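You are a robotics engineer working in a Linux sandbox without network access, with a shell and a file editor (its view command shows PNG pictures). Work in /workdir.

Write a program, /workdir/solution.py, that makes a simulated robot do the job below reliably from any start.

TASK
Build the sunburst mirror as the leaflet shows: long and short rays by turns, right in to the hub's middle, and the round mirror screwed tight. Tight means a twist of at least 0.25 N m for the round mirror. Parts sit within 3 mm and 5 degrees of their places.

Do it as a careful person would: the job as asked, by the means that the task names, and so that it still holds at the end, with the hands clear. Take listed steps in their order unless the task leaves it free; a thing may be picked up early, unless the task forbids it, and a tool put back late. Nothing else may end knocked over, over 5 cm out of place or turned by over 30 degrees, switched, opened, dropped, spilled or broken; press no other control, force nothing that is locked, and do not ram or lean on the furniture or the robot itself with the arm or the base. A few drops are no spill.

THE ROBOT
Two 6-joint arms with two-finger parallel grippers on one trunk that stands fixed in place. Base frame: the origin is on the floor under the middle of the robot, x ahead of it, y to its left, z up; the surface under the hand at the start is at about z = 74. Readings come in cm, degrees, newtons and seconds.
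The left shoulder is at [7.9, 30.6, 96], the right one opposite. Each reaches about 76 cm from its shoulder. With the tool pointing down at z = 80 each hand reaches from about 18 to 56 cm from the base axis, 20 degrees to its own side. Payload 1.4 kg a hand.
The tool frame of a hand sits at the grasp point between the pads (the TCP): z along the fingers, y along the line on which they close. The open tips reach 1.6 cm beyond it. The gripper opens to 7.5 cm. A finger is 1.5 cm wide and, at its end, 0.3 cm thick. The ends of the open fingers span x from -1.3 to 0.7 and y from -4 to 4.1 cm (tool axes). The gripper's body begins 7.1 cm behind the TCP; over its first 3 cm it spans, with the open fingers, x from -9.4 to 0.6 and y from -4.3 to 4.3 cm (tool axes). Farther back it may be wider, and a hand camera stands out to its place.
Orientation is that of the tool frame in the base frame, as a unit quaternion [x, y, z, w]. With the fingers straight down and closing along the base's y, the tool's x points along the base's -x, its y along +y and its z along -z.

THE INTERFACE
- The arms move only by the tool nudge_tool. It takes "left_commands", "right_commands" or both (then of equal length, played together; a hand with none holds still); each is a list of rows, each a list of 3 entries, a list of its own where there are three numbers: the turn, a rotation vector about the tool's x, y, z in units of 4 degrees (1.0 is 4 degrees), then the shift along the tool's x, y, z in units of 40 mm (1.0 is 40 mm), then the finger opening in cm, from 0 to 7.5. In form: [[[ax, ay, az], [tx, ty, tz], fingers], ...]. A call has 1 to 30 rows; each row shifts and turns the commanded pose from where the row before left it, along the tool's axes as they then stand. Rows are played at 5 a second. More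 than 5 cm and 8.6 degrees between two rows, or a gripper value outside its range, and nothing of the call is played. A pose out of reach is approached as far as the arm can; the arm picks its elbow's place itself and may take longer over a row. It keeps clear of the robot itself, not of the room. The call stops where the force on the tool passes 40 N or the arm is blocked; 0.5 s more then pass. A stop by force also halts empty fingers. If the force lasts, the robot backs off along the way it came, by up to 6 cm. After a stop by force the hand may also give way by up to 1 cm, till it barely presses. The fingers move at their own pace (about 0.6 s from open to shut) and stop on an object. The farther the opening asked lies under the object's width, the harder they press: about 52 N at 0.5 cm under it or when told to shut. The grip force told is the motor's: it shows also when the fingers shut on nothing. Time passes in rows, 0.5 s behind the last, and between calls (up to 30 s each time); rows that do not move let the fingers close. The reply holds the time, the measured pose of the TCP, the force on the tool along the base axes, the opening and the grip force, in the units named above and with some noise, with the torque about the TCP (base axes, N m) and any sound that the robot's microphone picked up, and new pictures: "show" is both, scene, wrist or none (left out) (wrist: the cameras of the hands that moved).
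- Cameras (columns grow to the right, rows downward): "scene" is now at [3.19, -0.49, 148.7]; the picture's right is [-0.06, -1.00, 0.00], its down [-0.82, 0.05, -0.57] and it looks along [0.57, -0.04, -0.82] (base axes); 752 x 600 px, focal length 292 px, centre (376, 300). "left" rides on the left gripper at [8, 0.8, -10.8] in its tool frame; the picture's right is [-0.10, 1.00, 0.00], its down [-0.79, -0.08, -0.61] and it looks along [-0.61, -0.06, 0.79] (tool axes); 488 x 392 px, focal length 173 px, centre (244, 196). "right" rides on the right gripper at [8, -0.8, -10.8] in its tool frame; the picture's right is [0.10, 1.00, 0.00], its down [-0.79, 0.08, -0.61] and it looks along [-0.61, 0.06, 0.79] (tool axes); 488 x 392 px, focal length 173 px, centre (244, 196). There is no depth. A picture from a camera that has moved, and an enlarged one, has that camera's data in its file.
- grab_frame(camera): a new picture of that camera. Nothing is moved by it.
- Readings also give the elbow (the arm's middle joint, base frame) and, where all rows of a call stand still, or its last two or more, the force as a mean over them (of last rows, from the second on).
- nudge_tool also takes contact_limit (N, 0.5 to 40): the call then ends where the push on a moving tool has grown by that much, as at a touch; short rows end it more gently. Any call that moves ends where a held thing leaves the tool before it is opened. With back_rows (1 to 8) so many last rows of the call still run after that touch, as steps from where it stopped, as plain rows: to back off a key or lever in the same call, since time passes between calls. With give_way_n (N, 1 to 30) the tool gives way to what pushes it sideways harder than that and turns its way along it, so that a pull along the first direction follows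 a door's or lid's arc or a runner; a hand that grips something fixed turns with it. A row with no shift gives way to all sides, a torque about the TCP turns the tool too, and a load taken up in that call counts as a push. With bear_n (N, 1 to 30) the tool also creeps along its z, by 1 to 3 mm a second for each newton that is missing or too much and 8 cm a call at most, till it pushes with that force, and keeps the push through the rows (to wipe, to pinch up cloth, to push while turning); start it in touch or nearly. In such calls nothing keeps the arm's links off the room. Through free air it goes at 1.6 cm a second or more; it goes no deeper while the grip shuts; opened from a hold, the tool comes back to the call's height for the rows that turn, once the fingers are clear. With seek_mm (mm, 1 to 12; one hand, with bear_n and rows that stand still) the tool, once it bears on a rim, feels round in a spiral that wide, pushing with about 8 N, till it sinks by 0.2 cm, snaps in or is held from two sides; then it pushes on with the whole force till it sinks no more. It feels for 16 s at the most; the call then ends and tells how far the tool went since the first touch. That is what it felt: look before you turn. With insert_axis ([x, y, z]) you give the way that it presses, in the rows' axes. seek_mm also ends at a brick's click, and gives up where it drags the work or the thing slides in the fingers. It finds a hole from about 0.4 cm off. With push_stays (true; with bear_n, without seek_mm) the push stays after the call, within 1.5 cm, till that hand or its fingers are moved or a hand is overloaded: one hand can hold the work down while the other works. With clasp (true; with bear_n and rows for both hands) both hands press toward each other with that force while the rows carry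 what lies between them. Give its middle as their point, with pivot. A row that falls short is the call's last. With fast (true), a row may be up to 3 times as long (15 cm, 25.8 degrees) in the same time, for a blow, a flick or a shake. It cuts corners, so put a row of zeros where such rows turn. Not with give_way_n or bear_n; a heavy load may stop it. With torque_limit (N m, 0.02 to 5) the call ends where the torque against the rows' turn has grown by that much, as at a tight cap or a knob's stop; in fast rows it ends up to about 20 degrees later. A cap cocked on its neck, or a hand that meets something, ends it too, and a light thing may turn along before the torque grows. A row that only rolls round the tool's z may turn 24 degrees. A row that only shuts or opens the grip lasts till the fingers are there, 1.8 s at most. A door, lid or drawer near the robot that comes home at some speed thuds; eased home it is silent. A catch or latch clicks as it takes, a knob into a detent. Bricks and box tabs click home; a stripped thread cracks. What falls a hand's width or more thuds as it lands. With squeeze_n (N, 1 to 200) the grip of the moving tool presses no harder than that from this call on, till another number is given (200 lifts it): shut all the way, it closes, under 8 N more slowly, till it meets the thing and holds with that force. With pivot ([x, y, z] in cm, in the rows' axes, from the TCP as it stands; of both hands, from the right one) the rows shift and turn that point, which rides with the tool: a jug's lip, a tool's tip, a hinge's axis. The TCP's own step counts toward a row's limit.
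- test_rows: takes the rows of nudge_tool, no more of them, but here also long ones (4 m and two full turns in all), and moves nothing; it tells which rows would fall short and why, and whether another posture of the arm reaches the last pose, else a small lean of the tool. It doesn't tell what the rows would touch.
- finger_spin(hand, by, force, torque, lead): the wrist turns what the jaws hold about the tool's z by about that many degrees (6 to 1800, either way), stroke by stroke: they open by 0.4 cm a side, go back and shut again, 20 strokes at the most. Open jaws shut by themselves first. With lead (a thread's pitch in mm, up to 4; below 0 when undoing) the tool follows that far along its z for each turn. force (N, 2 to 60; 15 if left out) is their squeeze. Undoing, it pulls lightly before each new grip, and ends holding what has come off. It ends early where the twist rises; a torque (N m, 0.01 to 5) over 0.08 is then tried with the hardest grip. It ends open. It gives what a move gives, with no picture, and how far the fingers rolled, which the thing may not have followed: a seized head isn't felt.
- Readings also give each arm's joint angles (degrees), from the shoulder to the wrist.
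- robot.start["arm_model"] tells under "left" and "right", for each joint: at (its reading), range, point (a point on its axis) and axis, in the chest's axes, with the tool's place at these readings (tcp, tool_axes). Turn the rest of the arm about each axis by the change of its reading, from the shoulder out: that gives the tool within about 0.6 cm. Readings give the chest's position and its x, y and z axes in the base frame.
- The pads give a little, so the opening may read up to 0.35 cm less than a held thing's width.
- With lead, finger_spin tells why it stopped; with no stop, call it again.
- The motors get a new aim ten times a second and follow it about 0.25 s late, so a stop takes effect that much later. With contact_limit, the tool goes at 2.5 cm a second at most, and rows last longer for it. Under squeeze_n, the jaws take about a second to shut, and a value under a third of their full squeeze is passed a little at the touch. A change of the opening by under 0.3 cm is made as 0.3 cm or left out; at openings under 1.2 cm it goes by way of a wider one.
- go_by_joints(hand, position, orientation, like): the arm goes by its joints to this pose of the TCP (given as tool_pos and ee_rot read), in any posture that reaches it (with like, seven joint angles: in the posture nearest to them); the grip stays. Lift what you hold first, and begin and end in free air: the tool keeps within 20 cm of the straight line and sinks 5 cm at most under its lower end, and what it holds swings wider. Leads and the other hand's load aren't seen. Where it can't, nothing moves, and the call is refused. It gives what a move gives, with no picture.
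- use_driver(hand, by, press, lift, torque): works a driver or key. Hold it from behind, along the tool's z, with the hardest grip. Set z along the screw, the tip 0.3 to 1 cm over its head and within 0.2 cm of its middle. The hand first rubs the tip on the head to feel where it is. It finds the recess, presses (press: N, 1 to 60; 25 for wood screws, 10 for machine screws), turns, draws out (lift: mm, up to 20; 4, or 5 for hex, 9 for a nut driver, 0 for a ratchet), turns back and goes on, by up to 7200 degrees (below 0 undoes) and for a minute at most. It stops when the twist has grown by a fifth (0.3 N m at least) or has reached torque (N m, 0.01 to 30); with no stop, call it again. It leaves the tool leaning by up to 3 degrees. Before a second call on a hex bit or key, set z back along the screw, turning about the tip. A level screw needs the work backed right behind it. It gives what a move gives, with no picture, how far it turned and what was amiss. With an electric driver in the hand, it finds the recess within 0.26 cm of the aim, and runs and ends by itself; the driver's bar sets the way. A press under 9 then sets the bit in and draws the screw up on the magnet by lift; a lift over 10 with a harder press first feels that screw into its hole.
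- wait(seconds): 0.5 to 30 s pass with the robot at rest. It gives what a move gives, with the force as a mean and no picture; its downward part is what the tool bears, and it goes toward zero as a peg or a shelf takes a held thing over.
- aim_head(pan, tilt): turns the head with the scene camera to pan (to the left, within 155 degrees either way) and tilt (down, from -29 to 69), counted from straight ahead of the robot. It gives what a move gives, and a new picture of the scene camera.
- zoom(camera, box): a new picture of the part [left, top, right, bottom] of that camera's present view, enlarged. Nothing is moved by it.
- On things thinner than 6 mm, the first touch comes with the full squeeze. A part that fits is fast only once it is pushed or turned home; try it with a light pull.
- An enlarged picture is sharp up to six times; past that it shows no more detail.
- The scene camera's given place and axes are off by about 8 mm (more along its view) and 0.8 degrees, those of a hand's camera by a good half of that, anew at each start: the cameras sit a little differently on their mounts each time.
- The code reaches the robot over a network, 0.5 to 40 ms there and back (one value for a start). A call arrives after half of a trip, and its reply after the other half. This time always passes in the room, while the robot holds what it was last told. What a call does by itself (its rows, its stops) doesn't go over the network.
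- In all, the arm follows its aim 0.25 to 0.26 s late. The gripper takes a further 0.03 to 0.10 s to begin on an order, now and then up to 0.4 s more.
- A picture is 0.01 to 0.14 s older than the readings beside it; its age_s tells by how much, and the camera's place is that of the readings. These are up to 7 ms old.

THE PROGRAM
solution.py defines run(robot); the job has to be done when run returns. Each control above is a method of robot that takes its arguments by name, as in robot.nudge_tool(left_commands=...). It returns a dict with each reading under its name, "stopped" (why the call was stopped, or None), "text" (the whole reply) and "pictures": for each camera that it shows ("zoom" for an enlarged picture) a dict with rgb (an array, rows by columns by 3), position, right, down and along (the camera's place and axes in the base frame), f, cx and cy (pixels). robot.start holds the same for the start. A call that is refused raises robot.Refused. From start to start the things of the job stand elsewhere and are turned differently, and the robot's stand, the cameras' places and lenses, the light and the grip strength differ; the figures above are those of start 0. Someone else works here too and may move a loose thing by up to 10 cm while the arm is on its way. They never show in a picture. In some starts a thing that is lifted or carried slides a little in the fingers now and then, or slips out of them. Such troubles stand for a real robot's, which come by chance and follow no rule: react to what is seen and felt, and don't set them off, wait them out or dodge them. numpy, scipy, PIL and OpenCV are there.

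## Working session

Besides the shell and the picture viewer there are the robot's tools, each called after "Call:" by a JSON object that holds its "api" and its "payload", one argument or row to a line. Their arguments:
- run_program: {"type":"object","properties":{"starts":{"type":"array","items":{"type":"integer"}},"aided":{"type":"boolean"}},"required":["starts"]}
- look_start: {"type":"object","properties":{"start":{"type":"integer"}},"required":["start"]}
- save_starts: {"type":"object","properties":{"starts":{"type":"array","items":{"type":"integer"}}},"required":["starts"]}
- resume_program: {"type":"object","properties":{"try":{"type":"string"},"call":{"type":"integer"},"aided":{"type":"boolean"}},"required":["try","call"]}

Start 0 reads:
time_s: 0.0
left_tool_pos: [29.98, 39.63, 95.66]
left_ee_rot: [-0.006, 1.0, 0.002, -0.008]
left_force: [-0.2, 0.1, -0.2]
left_wrist_torque: [-0.01, -0.01, -0.02]
left_width: 7.5
left_grasp_force: 0.0
left_joint angles: [-18.6, 7.0, 0.0, 102.6, 71.1, 90.4, -18.0]
left_elbow: [10.91, 31.7, 122.19]
right_tool_pos: [37.01, -29.09, 95.75]
right_ee_rot: [-0.003, 1.0, 0.006, -0.001]
right_force: [-0.3, -0.1, 1.7]
right_wrist_torque: [-0.01, 0.0, -0.03]
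right_width: 7.5
right_grasp_force: 0.1
right_joint angles: [1.2, 18.2, 0.0, 88.5, 73.4, 89.3, 0.8]
right_elbow: [16.22, -29.8, 121.11]
chest position: [0.01, -0.01, 96.0]
chest axes: [[1.0, 0.0, 0.0], [0.0, 1.0, 0.0], [0.0, 0.0, 1.0]]
head pan, tilt: [-3.6, 55.1]
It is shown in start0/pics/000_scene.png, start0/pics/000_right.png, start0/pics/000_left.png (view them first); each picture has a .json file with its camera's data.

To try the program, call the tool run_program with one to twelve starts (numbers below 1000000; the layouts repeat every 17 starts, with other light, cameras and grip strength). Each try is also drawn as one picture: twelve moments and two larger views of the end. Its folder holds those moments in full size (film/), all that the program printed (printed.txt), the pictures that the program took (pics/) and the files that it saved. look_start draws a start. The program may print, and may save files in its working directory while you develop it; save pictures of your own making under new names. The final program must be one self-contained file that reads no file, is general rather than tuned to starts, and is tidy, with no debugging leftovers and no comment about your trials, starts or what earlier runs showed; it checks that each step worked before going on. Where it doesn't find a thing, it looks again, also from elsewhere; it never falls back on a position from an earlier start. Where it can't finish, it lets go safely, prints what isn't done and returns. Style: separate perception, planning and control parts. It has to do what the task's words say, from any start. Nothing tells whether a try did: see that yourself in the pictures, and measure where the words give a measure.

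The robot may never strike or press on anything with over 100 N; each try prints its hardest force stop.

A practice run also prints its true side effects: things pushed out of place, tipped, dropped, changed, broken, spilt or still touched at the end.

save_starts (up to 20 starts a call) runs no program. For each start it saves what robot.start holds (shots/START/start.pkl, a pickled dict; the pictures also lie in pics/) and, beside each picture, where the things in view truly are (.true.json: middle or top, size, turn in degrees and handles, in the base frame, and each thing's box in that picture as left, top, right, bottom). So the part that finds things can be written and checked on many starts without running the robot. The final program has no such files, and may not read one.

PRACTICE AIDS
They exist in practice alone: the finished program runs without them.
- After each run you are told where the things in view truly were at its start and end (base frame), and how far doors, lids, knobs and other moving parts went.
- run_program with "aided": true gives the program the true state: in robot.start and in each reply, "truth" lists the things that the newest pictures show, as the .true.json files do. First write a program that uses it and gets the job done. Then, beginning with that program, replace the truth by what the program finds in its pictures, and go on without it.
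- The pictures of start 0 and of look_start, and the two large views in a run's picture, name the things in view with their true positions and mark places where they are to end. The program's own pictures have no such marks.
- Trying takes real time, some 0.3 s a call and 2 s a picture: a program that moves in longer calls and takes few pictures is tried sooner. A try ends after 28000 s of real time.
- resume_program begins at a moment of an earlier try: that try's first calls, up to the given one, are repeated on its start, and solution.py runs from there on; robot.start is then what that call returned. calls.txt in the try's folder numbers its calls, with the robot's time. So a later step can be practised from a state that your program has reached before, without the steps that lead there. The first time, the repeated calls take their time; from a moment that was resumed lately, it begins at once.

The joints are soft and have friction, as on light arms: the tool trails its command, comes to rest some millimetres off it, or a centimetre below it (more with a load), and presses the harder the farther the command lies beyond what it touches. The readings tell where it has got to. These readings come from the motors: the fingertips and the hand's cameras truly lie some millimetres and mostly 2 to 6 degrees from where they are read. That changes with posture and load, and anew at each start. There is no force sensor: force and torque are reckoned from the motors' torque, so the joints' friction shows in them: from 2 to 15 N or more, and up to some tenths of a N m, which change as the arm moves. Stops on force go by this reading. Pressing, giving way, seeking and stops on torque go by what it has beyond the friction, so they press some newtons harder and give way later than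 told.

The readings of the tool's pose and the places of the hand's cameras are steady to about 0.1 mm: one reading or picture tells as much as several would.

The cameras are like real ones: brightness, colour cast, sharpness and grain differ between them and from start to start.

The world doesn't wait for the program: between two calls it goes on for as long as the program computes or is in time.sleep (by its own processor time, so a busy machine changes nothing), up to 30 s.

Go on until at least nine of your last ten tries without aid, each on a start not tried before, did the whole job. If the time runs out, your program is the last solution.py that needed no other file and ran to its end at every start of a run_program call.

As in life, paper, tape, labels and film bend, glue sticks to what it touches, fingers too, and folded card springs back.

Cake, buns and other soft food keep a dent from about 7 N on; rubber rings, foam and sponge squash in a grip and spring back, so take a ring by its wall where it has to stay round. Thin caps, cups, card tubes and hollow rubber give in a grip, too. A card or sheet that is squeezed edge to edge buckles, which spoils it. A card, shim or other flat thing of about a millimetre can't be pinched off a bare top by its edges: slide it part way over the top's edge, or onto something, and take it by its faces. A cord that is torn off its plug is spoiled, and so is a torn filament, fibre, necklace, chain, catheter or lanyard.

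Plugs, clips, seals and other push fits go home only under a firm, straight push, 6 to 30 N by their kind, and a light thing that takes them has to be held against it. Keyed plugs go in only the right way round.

```bash
cd /workdir; ls -laR . | head -50; cat start0/pics/*.json; nproc; free -g; python3 -c "import cv2, scipy, numpy; print(cv2.__version__, scipy.__version__, numpy.__version__)"
```

```text
.:
total 16
drwxr-xr-x  4 agent agent 4096 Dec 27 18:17 .
drwxr-xr-x 22 root  root  4096 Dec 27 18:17 ..
drwxr-xr-x  2 agent agent 4096 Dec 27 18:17 pics
drwxr-xr-x  3 agent agent 4096 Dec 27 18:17 start0

./pics:
total 8
drwxr-xr-x 2 agent agent 4096 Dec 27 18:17 .
drwxr-xr-x 4 agent agent 4096 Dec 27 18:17 ..

./start0:
total 12
drwxr-xr-x 3 agent agent 4096 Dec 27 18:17 .
drwxr-xr-x 4 agent agent 4096 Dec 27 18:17 ..
drwxr-xr-x 2 agent agent 4096 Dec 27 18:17 pics

./start0/pics:
total 1156
drwxr-xr-x 2 agent agent   4096 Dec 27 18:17 .
drwxr-xr-x 3 agent agent   4096 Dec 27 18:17 ..
-rw-r--r-- 1 agent agent    196 Jan  1  1970 000_left.json
-rw-r--r-- 1 agent agent 246903 Jan  1  1970 000_left.png
-rw-r--r-- 1 agent agent    196 Jan  1  1970 000_right.json
-rw-r--r-- 1 agent agent 287680 Jan  1  1970 000_right.png
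-rw-r--r-- 1 agent agent    194 Jan  1  1970 000_scene.json
-rw-r--r-- 1 agent agent 618778 Jan  1  1970 000_scene.png
{"position": [22.19, 40.29, 106.56], "right": [0.0866, 0.9963, 0.0029], "down": [0.7961, -0.0709, 0.601], "along": [0.5989, -0.0497, -0.7993], "f": 173.1, "cx": 244.0, "cy": 196.0, "age_s": 0.044}{"position": [28.98, -30.05, 106.64], "right": [-0.1034, 0.9945, 0.0144], "down": [0.7868, 0.073, 0.6128], "along": [0.6085, 0.0746, -0.7901], "f": 173.1, "cx": 244.0, "cy": 196.0, "age_s": 0.026}{"position": [3.19, -0.49, 148.7], "right": [-0.0627, -0.998, 0.0], "down": [-0.8183, 0.0514, -0.5725], "along": [0.5714, -0.0359, -0.8199], "f": 291.6, "cx": 376.0, "cy": 300.0, "age_s": 0.027}2
               total        used        free      shared  buff/cache   available
Mem:               3           0           3           0           0           3
Swap:              0           0           0
4.12.0 1.16.1 2.3.5
```

View /workdir/start0/pics/000_scene.png

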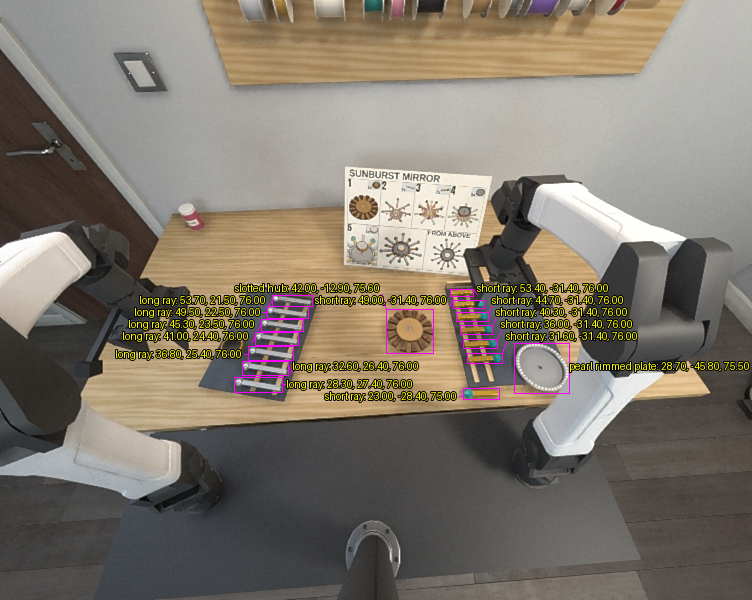

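View /workdir/start0/pics/000_right.png

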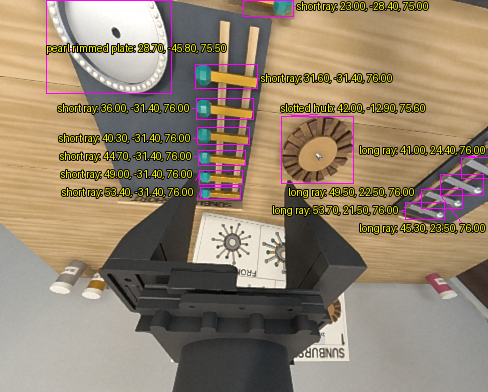

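View /workdir/start0/pics/000_left.png

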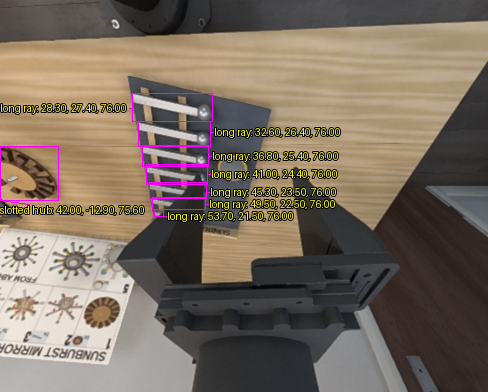

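Call:
{"api": "save_starts", "payload": {
  "starts": [0,1,2,3,4,5,6,7,8,9,10,11,12,13,14,15,16]
}}

```text
shots/0: start.pkl, pics/000_scene.true.json, pics/000_right.true.json, pics/000_left.true.json
shots/1: start.pkl, pics/000_scene.true.json, pics/000_right.true.json, pics/000_left.true.json
shots/2: start.pkl, pics/000_scene.true.json, pics/000_right.true.json, pics/000_left.true.json
shots/3: start.pkl, pics/000_scene.true.json, pics/000_right.true.json, pics/000_left.true.json
shots/4: start.pkl, pics/000_scene.true.json, pics/000_right.true.json, pics/000_left.true.json
shots/5: start.pkl, pics/000_scene.true.json, pics/000_right.true.json, pics/000_left.true.json
shots/6: start.pkl, pics/000_scene.true.json, pics/000_right.true.json, pics/000_left.true.json
shots/7: start.pkl, pics/000_scene.true.json, pics/000_right.true.json, pics/000_left.true.json
shots/8: start.pkl, pics/000_scene.true.json, pics/000_right.true.json, pics/000_left.true.json
shots/9: start.pkl, pics/000_scene.true.json, pics/000_right.true.json, pics/000_left.true.json
shots/10: start.pkl, pics/000_scene.true.json, pics/000_right.true.json, pics/000_left.true.json
shots/11: start.pkl, pics/000_scene.true.json, pics/000_right.true.json, pics/000_left.true.json
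shots/12: start.pkl, pics/000_scene.true.json, pics/000_right.true.json, pics/000_left.true.json
shots/13: start.pkl, pics/000_scene.true.json, pics/000_right.true.json, pics/000_left.true.json
shots/14: start.pkl, pics/000_scene.true.json, pics/000_right.true.json, pics/000_left.true.json
shots/15: start.pkl, pics/000_scene.true.json, pics/000_right.true.json, pics/000_left.true.json
shots/16: start.pkl, pics/000_scene.true.json, pics/000_right.true.json, pics/000_left.true.json
```

```bash
cd /workdir; ls -R shots/0; cat shots/0/pics/000_scene.true.json; python3 -c "
import pickle
d=pickle.load(open('shots/0/start.pkl','rb'))
for k,v in d.items():
    if k=='pictures':
        for c,p in v.items():
            print(c,{a:(b.shape if hasattr(b,'shape') and b.ndim>1 else b) for a,b in p.items()})
    else: print(k,repr(v))
"
```

```text
shots/0:
pics
start.pkl

shots/0/pics:
000_left.json
000_left.png
000_left.true.json
000_right.json
000_right.png
000_right.true.json
000_scene.json
000_scene.png
000_scene.true.json
{"time_s": 0.0, "things": [{"name": "slotted hub", "centre": [42.0, -12.9, 75.6], "size": [13.6, 13.6, 3.3], "yaw": 119.0, "tilt": 0, "foot_top_z": [74.0, 77.3], "box": [386, 309, 433, 353]}, {"name": "long ray", "centre": [28.3, 27.4, 76.0], "size": [12.2, 2.4, 2.4], "yaw": 77.0, "tilt": 0, "foot_top_z": [74.8, 77.2], "box": [234, 377, 282, 392]}, {"name": "short ray", "centre": [23.0, -28.4, 75.0], "size": [8.8, 2.4, 2.4], "yaw": 88.0, "tilt": 175, "foot_top_z": [73.4, 76.5], "box": [463, 388, 499, 399]}, {"name": "long ray", "centre": [32.6, 26.4, 76.0], "size": [12.2, 2.4, 2.4], "yaw": 77.0, "tilt": 0, "foot_top_z": [74.8, 77.2], "box": [242, 361, 288, 375]}, {"name": "short ray", "centre": [31.6, -31.4, 76.0], "size": [8.8, 2.4, 2.4], "yaw": -90.0, "tilt":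 0, "foot_top_z": [74.8, 77.2], "box": [467, 353, 502, 363]}, {"name": "long ray", "centre": [36.8, 25.4, 76.0], "size": [12.2, 2.4, 2.4], "yaw": 77.0, "tilt": 0, "foot_top_z": [74.8, 77.2], "box": [248, 346, 293, 360]}, {"name": "short ray", "centre": [36.0, -31.4, 76.0], "size": [8.8, 2.4, 2.4], "yaw": -90.0, "tilt": 0, "foot_top_z": [74.8, 77.2], "box": [463, 339, 497, 348]}, {"name": "long ray", "centre": [41.0, 24.4, 76.0], "size": [12.2, 2.4, 2.4], "yaw": 77.0, "tilt": 0, "foot_top_z": [74.8, 77.2], "box": [255, 332, 298, 345]}, {"name": "short ray", "centre": [40.3, -31.4, 76.0], "size": [8.8, 2.4, 2.4], "yaw": -90.0, "tilt": 0, "foot_top_z": [74.8, 77.2], "box": [460, 325, 492, 334]}, {"name": "long ray", "centre": [45.3, 23.5, 76.0], "size": [12.2, 2.4, 2.4], "yaw": 77.0, "tilt": 0, "foot_top_z": [74.8, 77.2], "box": [261, 319, 303, 331]}, {"name": "short ray", "centre": [44.7, -31.4, 76.0], "size": [8.8, 2.4, 2.4], "yaw": -90.0, "tilt": 0, "foot_top_z": [74.8, 77.2], "box": [456, 312, 488, 321]}, {"name": "long ray", "centre": [49.5, 22.5, 76.0], "size": [12.2, 2.4, 2.4], "yaw": 77.0, "tilt": 0, "foot_top_z": [74.8, 77.2], "box": [267, 306, 308, 318]}, {"name": "short ray", "centre": [49.0, -31.4, 76.0], "size": [8.8, 2.4, 2.4], "yaw": -90.0, "tilt": 0, "foot_top_z": [74.8, 77.2], "box": [453, 300, 484, 308]}, {"name": "long ray", "centre": [53.7, 21.5, 76.0], "size": [12.2, 2.4, 2.4], "yaw": 77.0, "tilt": 0, "foot_top_z": [74.8, 77.2], "box": [272, 295, 312, 306]}, {"name": "short ray", "centre": [53.4, -31.4, 76.0], "size": [8.8, 2.4, 2.4], "yaw": -90.0, "tilt": 0, "foot_top_z": [74.8, 77.2], "box": [450, 289, 473, 296]}, {"name": "pearl rimmed plate", "centre": [28.7, -45.8, 75.5], "size": [13.2, 13.2, 1.4], "yaw": 2.0, "tilt": 0, "foot_top_z": [74.8, 76.2],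 "box": [514, 343, 569, 393]}]}stopped None
text 'time_s: 0.0\nleft_tool_pos: [29.98, 39.63, 95.66]\nleft_ee_rot: [-0.006, 1.0, 0.002, -0.008]\nleft_force: [-0.2, 0.1, -0.2]\nleft_wrist_torque: [-0.01, -0.01, -0.02]\nleft_width: 7.5\nleft_grasp_force: 0.0\nleft_joint angles: [-18.6, 7.0, 0.0, 102.6, 71.1, 90.4, -18.0]\nleft_elbow: [10.91, 31.7, 122.19]\nright_tool_pos: [37.01, -29.09, 95.75]\nright_ee_rot: [-0.003, 1.0, 0.006, -0.001]\nright_force: [-0.3, -0.1, 1.7]\nright_wrist_torque: [-0.01, 0.0, -0.03]\nright_width: 7.5\nright_grasp_force: 0.1\nright_joint angles: [1.2, 18.2, 0.0, 88.5, 73.4, 89.3, 0.8]\nright_elbow: [16.22, -29.8, 121.11]\nchest position: [0.01, -0.01, 96.0]\nchest axes: [[1.0, 0.0, 0.0], [0.0, 1.0, 0.0], [0.0, 0.0, 1.0]]\nhead pan, tilt: [-3.6, 55.1]'
time_s 0.0
left_tool_pos [29.98, 39.63, 95.66]
left_ee_rot [-0.006, 1.0, 0.002, -0.008]
left_force [-0.2, 0.1, -0.2]
left_wrist_torque [-0.01, -0.01, -0.02]
left_width 7.5
left_grasp_force 0.0
left_joint angles [-18.6, 7.0, 0.0, 102.6, 71.1, 90.4, -18.0]
left_elbow [10.91, 31.7, 122.19]
right_tool_pos [37.01, -29.09, 95.75]
right_ee_rot [-0.003, 1.0, 0.006, -0.001]
right_force [-0.3, -0.1, 1.7]
right_wrist_torque [-0.01, 0.0, -0.03]
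right_width 7.5
right_grasp_force 0.1
right_joint angles [1.2, 18.2, 0.0, 88.5, 73.4, 89.3, 0.8]
right_elbow [16.22, -29.8, 121.11]
chest position [0.01, -0.01, 96.0]
chest axes [[1.0, 0.0, 0.0], [0.0, 1.0, 0.0], [0.0, 0.0, 1.0]]
head pan, tilt [-3.6, 55.1]
scene {'position': array([  3.19,  -0.49, 148.7 ]), 'right': array([-0.0627, -0.998 ,  0.    ]), 'down': array([-0.8183,  0.0514, -0.5725]), 'along': array([ 0.5714, -0.0359, -0.8199]), 'f': 291.6, 'cx': 376.0, 'cy': 300.0, 'age_s': 0.027, 'rgb': (600, 752, 3)}
right {'position': array([ 28.98, -30.05, 106.64]), 'right': array([-0.1034,  0.9945,  0.0144]), 'down': array([0.7868, 0.073 , 0.6128]), 'along': array([ 0.6085,  0.0746, -0.7901]), 'f': 173.1, 'cx': 244.0, 'cy': 196.0, 'age_s': 0.026, 'rgb': (392, 488, 3)}
left {'position': array([ 22.19,  40.29, 106.56]), 'right': array([0.0866, 0.9963, 0.0029]), 'down': array([ 0.7961, -0.0709,  0.601 ]), 'along': array([ 0.5989, -0.0497, -0.7993]), 'f': 173.1, 'cx': 244.0, 'cy': 196.0, 'age_s': 0.044, 'rgb': (392, 488, 3)}
arm_model {'left': {'at': [-18.61, 7.0, 0.0, 102.64, 71.12, 90.43, -17.95], 'range': [[-148.0, 173.0], [-88.0, 118.0], [0.0, 0.0], [2.0, 175.0], [-88.0, 88.0], [2.0, 178.0], [-118.0, 118.0]], 'point': [[6.0, 30.0, -4.09], [7.9, 30.64, 0.0], [7.9, 30.64, 0.0], [10.94, 31.66, 26.2], [34.72, 39.67, 23.62], [38.37, 40.9, 16.17], [34.58, 39.65, 12.69]], 'axis': [[0.0, 0.0, -1.0], [-0.3191, 0.9477, 0.0], [0.0, 0.0, 0.0], [-0.3191, 0.9477, 0.0], [-0.3191, 0.9477, 0.0], [0.9476, 0.3191, -0.0132], [0.0149, -0.0028, 0.9999]], 'slides': [False, False, False, False, False, False, False], 'tcp': [29.99, 39.64, -0.34], 'tool_axes': [[-0.9998, -0.0114, 0.0148], [-0.0114, 0.9999, 0.003], [-0.0149, 0.0028, -0.9999]]}, 'right': {'at': [1.15, 18.21, 0.0, 88.51, 73.37, 89.25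, 0.8], 'range': [[-148.0, 173.0], [-88.0, 118.0], [0.0, 0.0], [2.0, 175.0], [-88.0, 88.0], [2.0, 178.0], [-118.0, 118.0]], 'point': [[6.0, -30.0, -4.09], [8.0, -29.96, 0.0], [8.0, -29.96, 0.0], [16.25, -29.79, 25.08], [41.43, -29.28, 23.78], [45.37, -29.21, 16.37], [41.42, -29.24, 12.85]], 'axis': [[0.0, 0.0, 1.0], [-0.0201, 0.9998, 0.0], [0.0, 0.0, 0.0], [-0.0201, 0.9998, 0.0], [-0.0201, 0.9998, 0.0], [-0.9998, -0.0201, 0.0014], [-0.0017, 0.013, -0.9999]], 'slides': [False, False, False, False, False, False, False], 'tcp': [36.99, -29.1, -0.24], 'tool_axes': [[-1.0, -0.0062, 0.0016], [-0.0061, 0.9999, 0.013], [-0.0017, 0.013, -0.9999]]}}
```

```bash
cd /workdir; python3 -c "
from PIL import Image
ims=[Image.open(f'shots/{i}/pics/000_scene.png') for i in range(17)]
for k in range(3):
    W=Image.new('RGB',(3*600,2*420))
    for j in range(6):
        i=k*6+j
        if i<17: W.paste(ims[i].crop((76,100,676,520)),((j%3)*600,(j//3)*420))
    W.save(f'/tmp/m{k}.png')
"
```

```text
(no output)
```

View /tmp/m0.png

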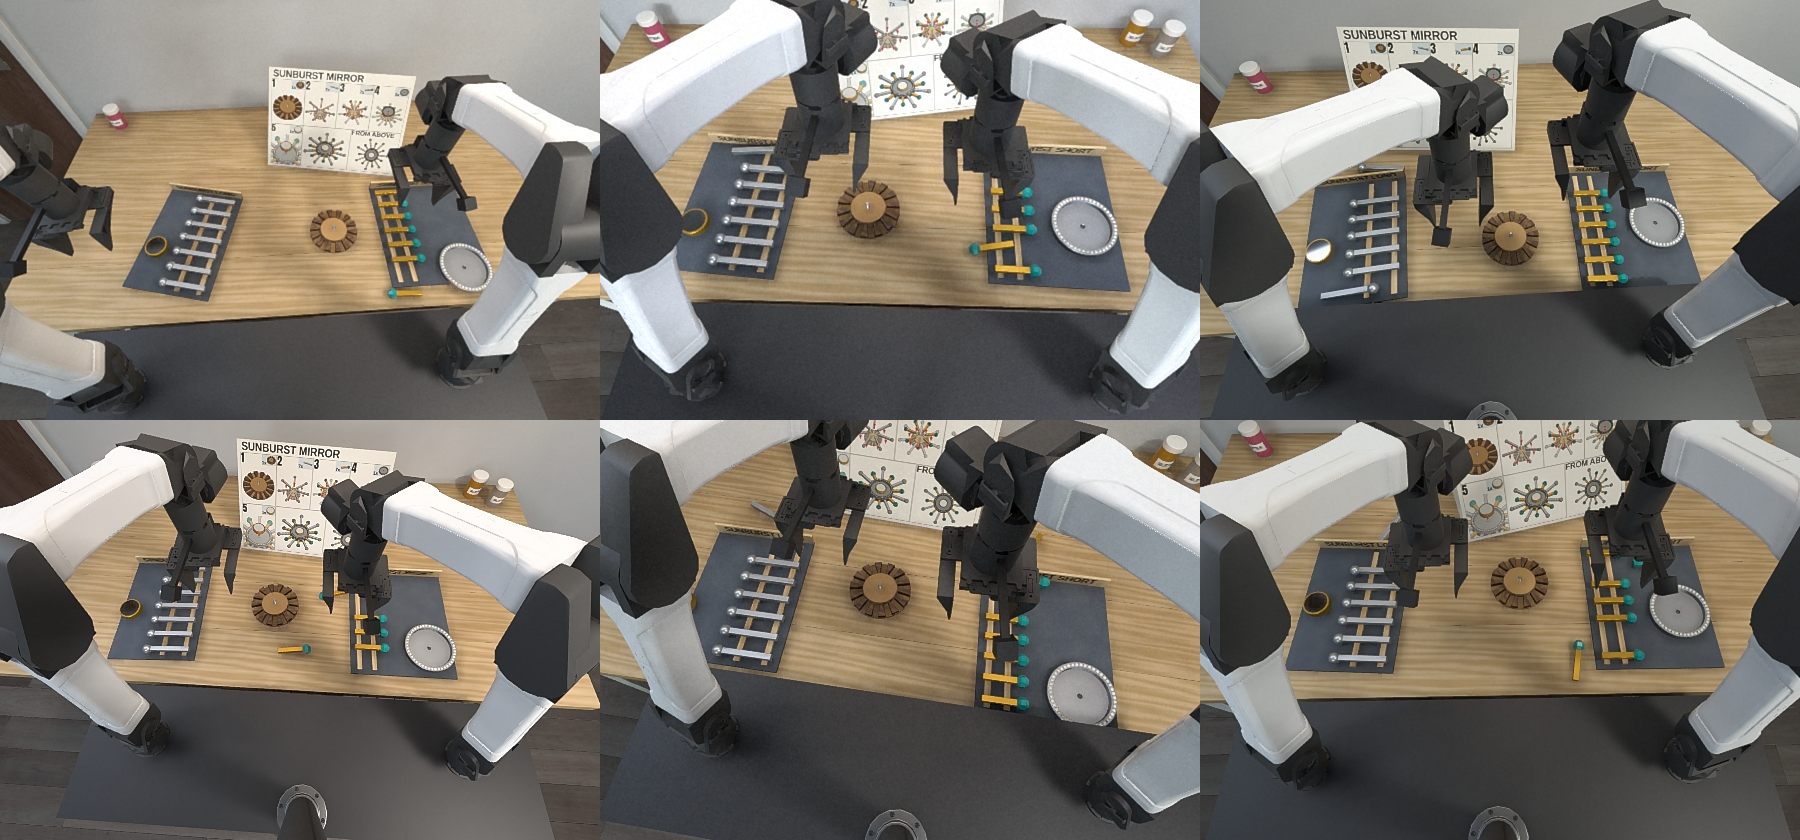

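View /tmp/m1.png

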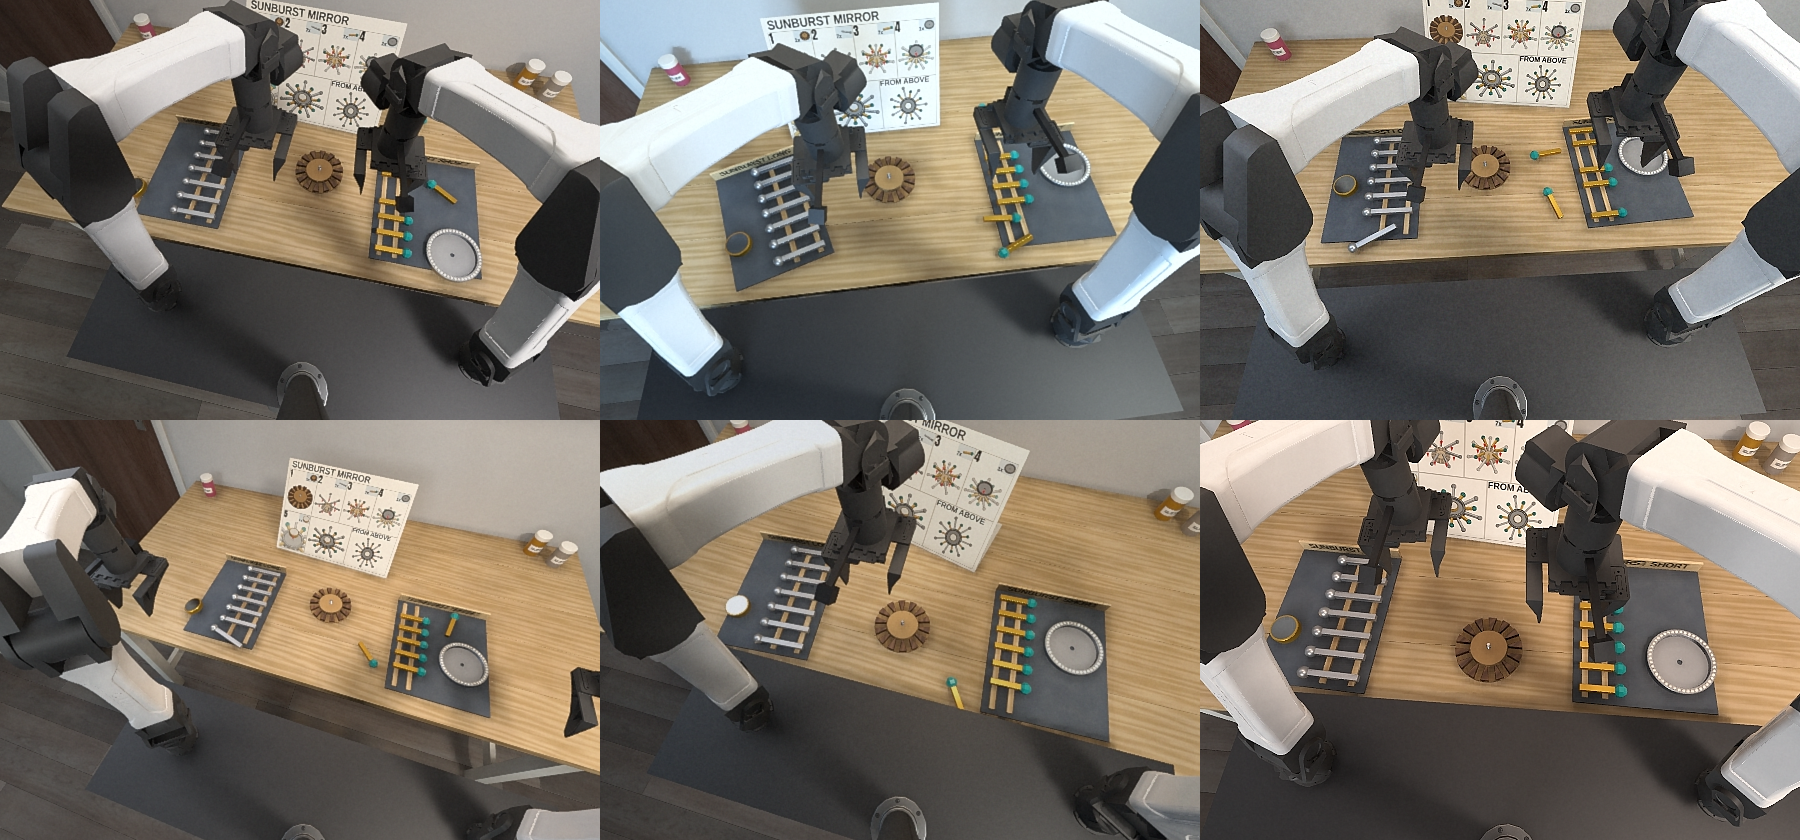

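View /tmp/m2.png

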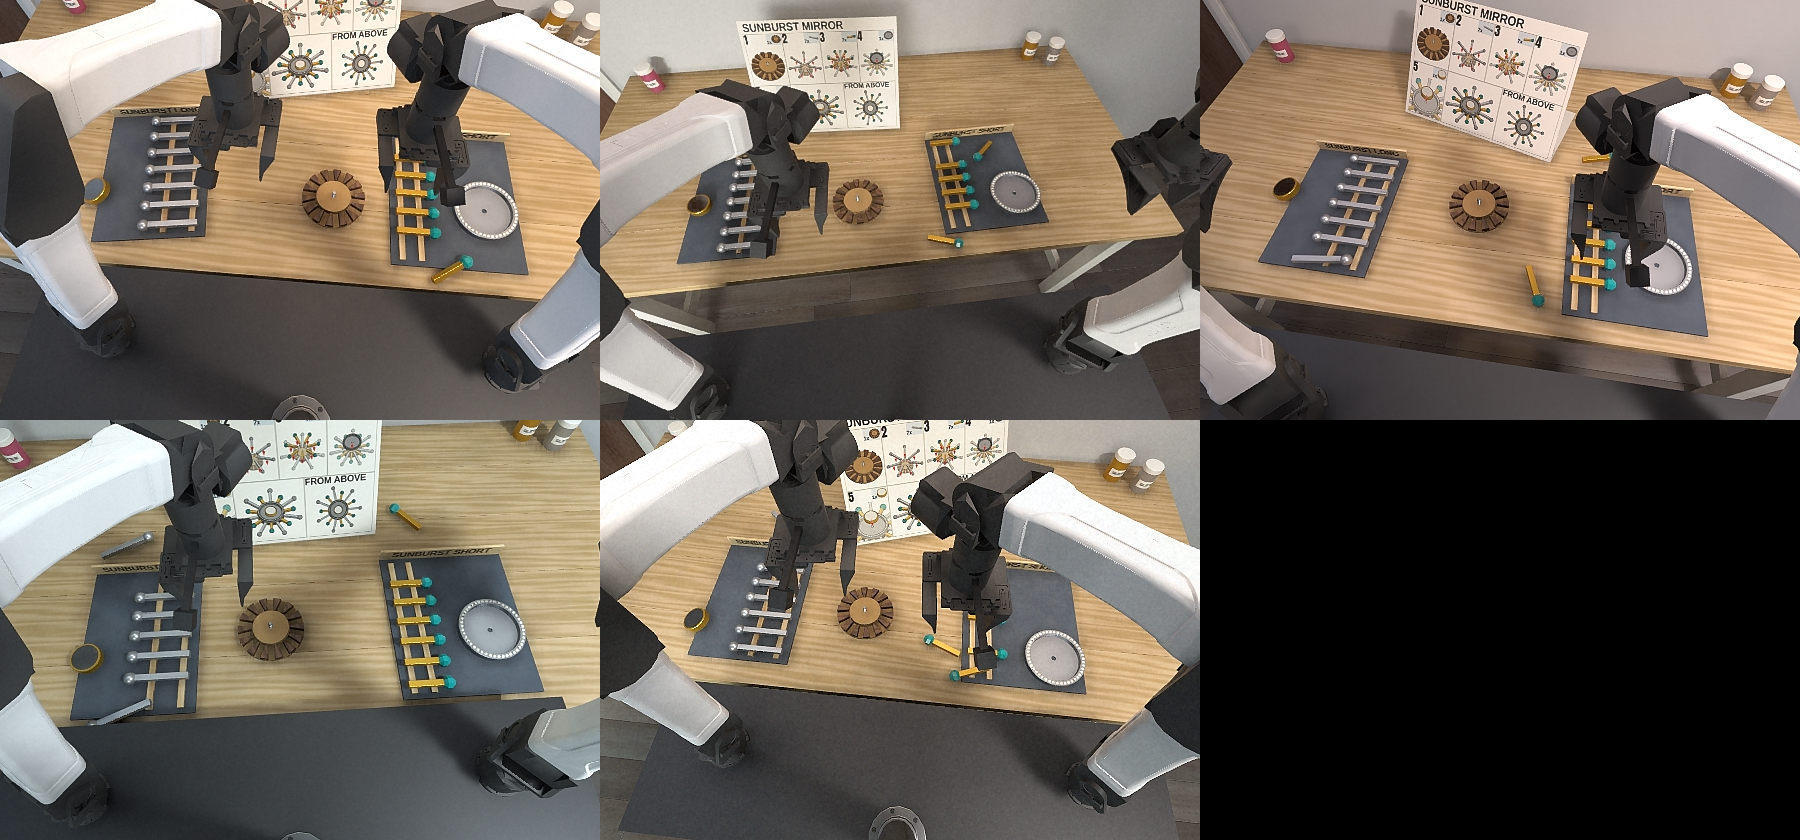

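```bash
cd /workdir; python3 -c "
import json,pickle
for i in range(17):
    T={}
    for c in ['scene','left','right']:
        for t in json.load(open(f'shots/{i}/pics/000_{c}.true.json'))['things']:
            T[(t['name'],tuple(t['centre']))]=t
    d=pickle.load(open(f'shots/{i}/start.pkl','rb'))
    print('==',i,d['left_tool_pos'],d['right_tool_pos'],d['pictures']['scene']['position'],d['pictures']['scene']['f'],d['pictures']['left']['f'],d['head pan, tilt'], d['chest position'])
    for k in sorted(T):
        t=T[k]
        if 'ray' in t['name'] and t['tilt']==0 and abs(t['centre'][2]-T[k]['foot_top_z'][0]-1.2)<.11 and abs(abs(t['yaw'])-90)<25: continue
        print('  ',t['name'],t['centre'],t['size'],t['yaw'],t['tilt'],t['foot_top_z'],{a:b for a,b in t.items() if a not in ('name','centre','size','yaw','tilt','foot_top_z','box')} or '')
"
```

```text
== 0 [29.98, 39.63, 95.66] [37.01, -29.09, 95.75] [  3.19  -0.49 148.7 ] 291.6 173.1 [-3.6, 55.1] [0.01, -0.01, 96.0]
   pearl rimmed plate [28.7, -45.8, 75.5] [13.2, 13.2, 1.4] 2.0 0 [74.8, 76.2] 
   short ray [23.0, -28.4, 75.0] [8.8, 2.4, 2.4] 88.0 175 [73.4, 76.5] 
   slotted hub [42.0, -12.9, 75.6] [13.6, 13.6, 3.3] 119.0 0 [74.0, 77.3] 
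== 1 [31.1, 11.32, 99.35] [31.31, -10.74, 95.82] [  2.46   0.24 147.93] 383.5 173.1 [1.9, 61.0] [0.01, 0.0, 96.0]
   long ray [53.7, 35.1, 75.9] [12.2, 2.4, 2.4] -90.0 4 [74.2, 77.5] 
   pearl rimmed plate [36.4, -36.0, 75.5] [13.2, 13.2, 1.4] -92.0 0 [74.8, 76.2] 
   short ray [31.1, -16.5, 75.8] [8.8, 2.4, 2.4] 96.0 10 [73.8, 77.8] 
   slotted hub [39.7, 8.7, 75.6] [13.6, 13.6, 3.3] 61.0 0 [74.0, 77.3] 
== 2 [27.0, 3.4, 95.93] [28.4, -17.2, 101.34] [  2.35  -0.39 147.83] 327.2 173.1 [-3.3, 61.7] [0.02, -0.01, 96.0]
   long ray [21.3, 29.0, 75.8] [12.2, 2.4, 2.4] -85.0 4 [74.2, 77.4] 
   long ray [54.0, 26.5, 74.9] [12.2, 2.4, 2.4] 87.0 3 [73.4, 76.5] 
   pearl rimmed plate [33.9, -41.9, 75.5] [13.2, 13.2, 1.4] -2.0 0 [74.8, 76.2] 
   short ray [59.8, -28.7, 75.0] [8.8, 2.4, 2.4] 48.0 5 [73.4, 76.5] 
   slotted hub [32.3, -6.3, 75.6] [13.6, 13.6, 3.3] 31.0 0 [74.0, 77.3] 
== 3 [33.71, 20.57, 98.27] [31.95, -8.82, 95.73] [  2.21   0.48 147.71] 290.8 173.1 [4.1, 62.8] [-0.03, -0.02, 95.99]
   pearl rimmed plate [32.7, -31.7, 75.5] [13.2, 13.2, 1.4] -161.0 0 [74.8, 76.2] 
   short ray [30.3, 3.8, 75.0] [8.8, 2.4, 2.4] -84.0 5 [73.4, 76.5] 
   short ray [48.4, -6.3, 75.0] [8.8, 2.4, 2.4] 110.0 5 [73.4, 76.5] 
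   slotted hub [43.9, 10.4, 75.6] [13.6, 13.6, 3.3] -73.0 0 [74.0, 77.3] 
== 4 [35.28, 17.9, 95.75] [26.34, -7.64, 99.36] [  1.77   0.91 147.38] 373.2 173.1 [8.1, 65.6] [0.01, -0.0, 96.0]
   long ray [58.1, 40.6, 74.9] [12.2, 2.4, 2.4] -116.0 3 [73.4, 76.5] 
   pearl rimmed plate [23.8, -31.6, 75.5] [13.2, 13.2, 1.4] -94.0 0 [74.8, 76.2] 
   short ray [58.1, -22.4, 75.0] [8.8, 2.4, 2.4] 151.0 5 [73.4, 76.5] 
   slotted hub [41.5, 10.7, 75.6] [13.6, 13.6, 3.3] 77.0 0 [74.0, 77.3] 
== 5 [32.02, 9.78, 95.79] [33.41, -20.89, 95.77] [ 2.0600e+00 -1.2000e-01  1.4758e+02] 367.2 173.1 [-1.1, 63.9] [-0.01, -0.01, 96.0]
   long ray [62.7, 26.3, 74.9] [12.2, 2.4, 2.4] -30.0 3 [73.4, 76.5] 
   pearl rimmed plate [37.8, -40.8, 75.5] [13.2, 13.2, 1.4] -90.0 0 [74.8, 76.2] 
   short ray [26.8, -17.1, 75.0] [8.8, 2.4, 2.4] -10.0 5 [73.4, 76.5] 
   short ray [51.3, -36.8, 75.8] [8.8, 2.4, 2.4] 102.0 5 [74.2, 77.3] 
   slotted hub [46.2, -5.6, 75.6] [13.6, 13.6, 3.3] 26.0 0 [74.0, 77.3] 
== 6 [29.69, 15.24, 98.85] [31.97, -8.49, 95.83] [  1.89   1.36 147.55] 300.3 173.1 [11.8, 64.2] [-0.0, -0.01, 95.99]
   pearl rimmed plate [29.3, -31.0, 75.5] [13.2, 13.2, 1.4] -180.0 0 [74.8, 76.2] 
   short ray [46.3, -28.3, 75.8] [8.8, 2.4, 2.4] 58.0 5 [74.2, 77.3] 
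   short ray [71.0, -19.8, 75.0] [8.8, 2.4, 2.4] -91.0 5 [73.4, 76.5] 
   slotted hub [47.0, 5.2, 75.6] [13.6, 13.6, 3.3] 40.0 0 [74.0, 77.3] 
== 7 [31.89, 9.01, 95.73] [31.71, -23.35, 97.94] [  2.11  -0.67 147.65] 323.6 173.1 [-5.7, 63.3] [-0.01, 0.01, 96.01]
   pearl rimmed plate [44.9, -46.7, 75.5] [13.2, 13.2, 1.4] 143.0 0 [74.8, 76.2] 
   short ray [24.8, -28.4, 75.7] [8.8, 2.4, 2.4] 113.0 46 [73.4, 78.1] 
   short ray [31.7, -27.1, 76.0] [8.8, 2.4, 2.4] -95.0 1 [74.8, 77.2] 
   short ray [67.7, -33.7, 75.0] [8.8, 2.4, 2.4] 100.0 5 [73.4, 76.5] 
   slotted hub [46.7, -1.4, 75.6] [13.6, 13.6, 3.3] -41.0 0 [74.0, 77.3] 
== 8 [32.22, 9.18, 95.79] [31.65, -23.53, 101.65] [  2.33  -0.36 147.81] 323.4 173.1 [-3.0, 61.9] [0.01, 0.01, 95.99]
   long ray [30.0, 28.4, 75.8] [12.2, 2.4, 2.4] 114.0 16 [73.6, 78.0] 
   pearl rimmed plate [50.0, -41.9, 75.5] [13.2, 13.2, 1.4] -173.0 0 [74.8, 76.2] 
   short ray [37.3, -15.9, 75.0] [8.8, 2.4, 2.4] 20.0 5 [73.4, 76.5] 
   short ray [52.5, -15.8, 75.0] [8.8, 2.4, 2.4] 102.0 5 [73.4, 76.5] 
   slotted hub [49.0, 0.9, 75.6] [13.6, 13.6, 3.3] 168.0 0 [74.0, 77.3] 
== 9 [25.18, 47.88, 100.52] [27.31, -44.72, 95.41] [  2.66   2.32 148.4 ] 287.0 173.1 [17.8, 56.8] [-0.01, -0.0, 96.0]
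   pearl rimmed plate [47.8, -30.8, 75.5] [13.2, 13.2, 1.4] -90.0 0 [74.8, 76.2] 
   short ray [43.2, -4.7, 75.0] [8.8, 2.4, 2.4] -140.0 5 [73.4, 76.5] 
   short ray [60.4, -27.3, 75.8] [8.8, 2.4, 2.4] -14.0 5 [74.2, 77.3] 
   slotted hub [57.5, 9.9, 75.6] [13.6, 13.6, 3.3] 5.0 0 [74.0, 77.3] 
== 10 [29.8, 14.97, 99.98] [28.14, -43.92, 101.19] [  1.86   1.65 147.58] 325.0 173.1 [14.3, 63.9] [-0.0, -0.0, 96.0]
   pearl rimmed plate [39.0, -30.5, 75.5] [13.2, 13.2, 1.4] 94.0 0 [74.8, 76.2] 
   short ray [21.0, -6.3, 75.0] [8.8, 2.4, 2.4] 31.0 5 [73.4, 76.5] 
   slotted hub [34.6, 9.5, 75.6] [13.6, 13.6, 3.3] -177.0 0 [74.0, 77.3] 
== 11 [35.11, 17.97, 95.76] [26.68, -7.1, 99.61] [  1.89   0.49 147.45] 385.7 173.1 [4.3, 65.0] [0.01, -0.01, 96.01]
   pearl rimmed plate [30.0, -31.7, 75.5] [13.2, 13.2, 1.4] -28.0 0 [74.8, 76.2] 
   slotted hub [30.2, 5.9, 75.6] [13.6, 13.6, 3.3] -41.0 0 [74.0, 77.3] 
== 12 [30.56, 12.75, 95.82] [30.21, -14.03, 95.79] [  2.     0.51 147.54] 381.7 173.1 [4.4, 64.2] [0.01, -0.01, 96.01]
   pearl rimmed plate [37.2, -35.6, 75.5] [13.2, 13.2, 1.4] -90.0 0 [74.8, 76.2] 
   short ray [23.7, -27.5, 75.5] [8.8, 2.4, 2.4] -58.0 46 [73.2, 77.9] 
   short ray [61.2, -22.8, 75.0] [8.8, 2.4, 2.4] -176.0 5 [73.4, 76.5] 
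   slotted hub [37.8, -3.8, 75.6] [13.6, 13.6, 3.3] -172.0 0 [74.0, 77.3] 
== 13 [30.27, 14.14, 95.75] [25.55, -46.91, 100.87] [  2.69  -0.85 148.2 ] 316.8 173.1 [-6.6, 58.8] [-0.02, 0.01, 95.99]
   pearl rimmed plate [45.3, -36.8, 75.5] [13.2, 13.2, 1.4] -151.0 0 [74.8, 76.2] 
   short ray [33.8, -15.8, 75.0] [8.8, 2.4, 2.4] -111.0 175 [73.4, 76.5] 
   short ray [60.1, -32.0, 75.8] [8.8, 2.4, 2.4] 135.0 5 [74.2, 77.3] 
   slotted hub [47.8, 5.0, 75.6] [13.6, 13.6, 3.3] -114.0 0 [74.0, 77.3] 
== 14 [28.24, 56.81, 95.82] [31.46, -10.56, 95.78] [  3.1    1.13 148.67] 390.2 173.1 [8.3, 55.2] [0.01, 0.0, 96.02]
   pearl rimmed plate [41.6, -25.3, 75.5] [13.2, 13.2, 1.4] -7.0 0 [74.8, 76.2] 
   short ray [33.7, -0.9, 75.0] [8.8, 2.4, 2.4] -160.0 5 [73.4, 76.5] 
   short ray [68.8, -14.0, 75.0] [8.8, 2.4, 2.4] -79.0 5 [73.4, 76.5] 
   slotted hub [51.2, 13.1, 75.6] [13.6, 13.6, 3.3] 35.0 0 [74.0, 77.3] 
== 15 [31.82, 10.7, 95.74] [23.8, -49.01, 97.64] [  1.94  -0.3  147.48] 390.5 173.1 [-2.6, 64.7] [0.01, 0.01, 96.01]
   long ray [19.9, 31.6, 75.6] [12.2, 2.4, 2.4] 110.0 5 [73.9, 77.3] 
   long ray [58.4, 35.1, 74.9] [12.2, 2.4, 2.4] -66.0 3 [73.4, 76.5] 
   pearl rimmed plate [32.8, -40.8, 75.5] [13.2, 13.2, 1.4] -90.0 0 [74.8, 76.2] 
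   short ray [62.7, -28.8, 75.0] [8.8, 2.4, 2.4] 42.0 5 [73.4, 76.5] 
   slotted hub [36.0, 3.5, 75.6] [13.6, 13.6, 3.3] -155.0 0 [74.0, 77.3] 
== 16 [29.22, 16.09, 102.1] [25.95, -7.36, 99.21] [  2.18   0.73 147.7 ] 346.5 173.1 [6.1, 62.8] [-0.01, 0.01, 95.99]
   long ray [64.7, 38.3, 74.9] [12.2, 2.4, 2.4] -129.0 3 [73.4, 76.5] 
   pearl rimmed plate [32.2, -31.5, 75.5] [13.2, 13.2, 1.4] 45.0 0 [74.8, 76.2] 
   short ray [26.7, -12.5, 76.0] [8.8, 2.4, 2.4] 107.0 13 [73.8, 78.2] 
   short ray [32.7, -6.3, 75.0] [8.8, 2.4, 2.4] 69.0 5 [73.4, 76.5] 
   slotted hub [39.6, 12.4, 75.6] [13.6, 13.6, 3.3] 101.0 0 [74.0, 77.3] 
```

Call:
{"api": "look_start", "payload": {
  "start": 9
}}

```text
time_s: 0.0
left_tool_pos: [25.18, 47.88, 100.52]
left_ee_rot: [-0.006, 1.0, 0.004, -0.002]
left_force: [-0.1, -0.1, -0.3]
left_wrist_torque: [0.03, 0.0, 0.01]
left_width: 7.5
left_grasp_force: 0.0
left_joint angles: [-37.0, 5.3, 0.0, 93.3, 81.2, 90.5, -36.3]
left_elbow: [9.5, 32.71, 122.3]
right_tool_pos: [27.31, -44.72, 95.41]
right_ee_rot: [0.006, 1.0, 0.0, -0.009]
right_force: [0.3, -0.3, -0.1]
right_wrist_torque: [0.0, 0.0, 0.02]
right_width: 7.5
right_grasp_force: 0.1
right_joint angles: [-29.7, 6.4, 0.0, 103.9, 70.6, 90.5, -29.0]
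right_elbow: [10.28, -32.4, 122.21]
chest position: [-0.01, -0.0, 96.0]
chest axes: [[1.0, 0.0004, 0.0], [-0.0004, 1.0, 0.0], [0.0, 0.0, 1.0]]
head pan, tilt: [17.8, 56.8]
pictures: runs/002_start9/pics/000_scene.png, runs/002_start9/pics/000_right.png, runs/002_start9/pics/000_left.png
```

View /workdir/runs/002_start9/pics/000_scene.png

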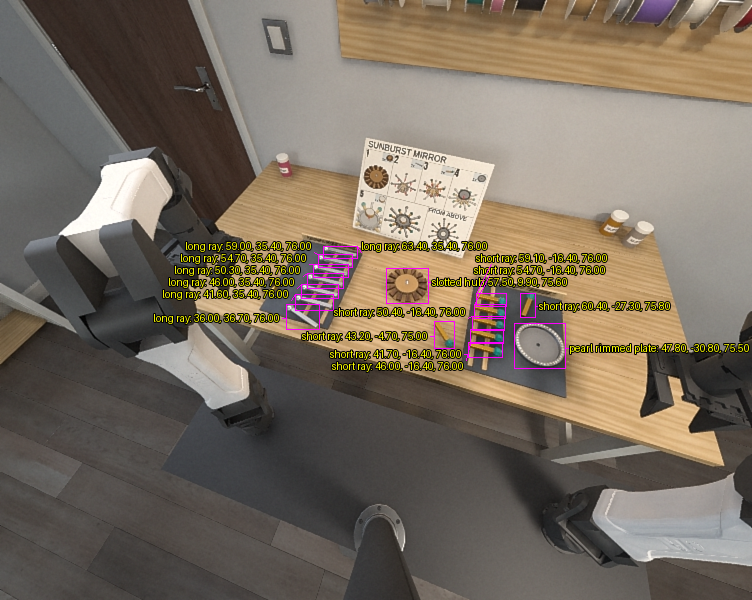

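```bash
cd /workdir; cat > solution.py <<'EOF'
import numpy as np, pickle
from PIL import Image
def run(robot):
    s = robot.start
    def z(name, box):
        r = robot.zoom(camera="scene", box=box)
        p = r["pictures"]["zoom"]
        print(name, p["rgb"].shape, {k:v for k,v in p.items() if k!="rgb"}, r["text"][:300])
        Image.fromarray(p["rgb"]).save(name+".png")
    z("leaf", [345,150,500,290])
    z("leaf1", [355,170,430,235])
    z("leaf2", [420,180,495,245])
    z("leaf3", [350,210,425,275])
    z("hub", [375,278,440,332])
    z("mirror", [245,285,295,325])
    z("plate", [500,330,580,400])
    z("rays", [270,255,375,365])
    z("rays2", [420,300,530,400])
    print(s.get("truth"))
EOF
```

```text
(no output)
```

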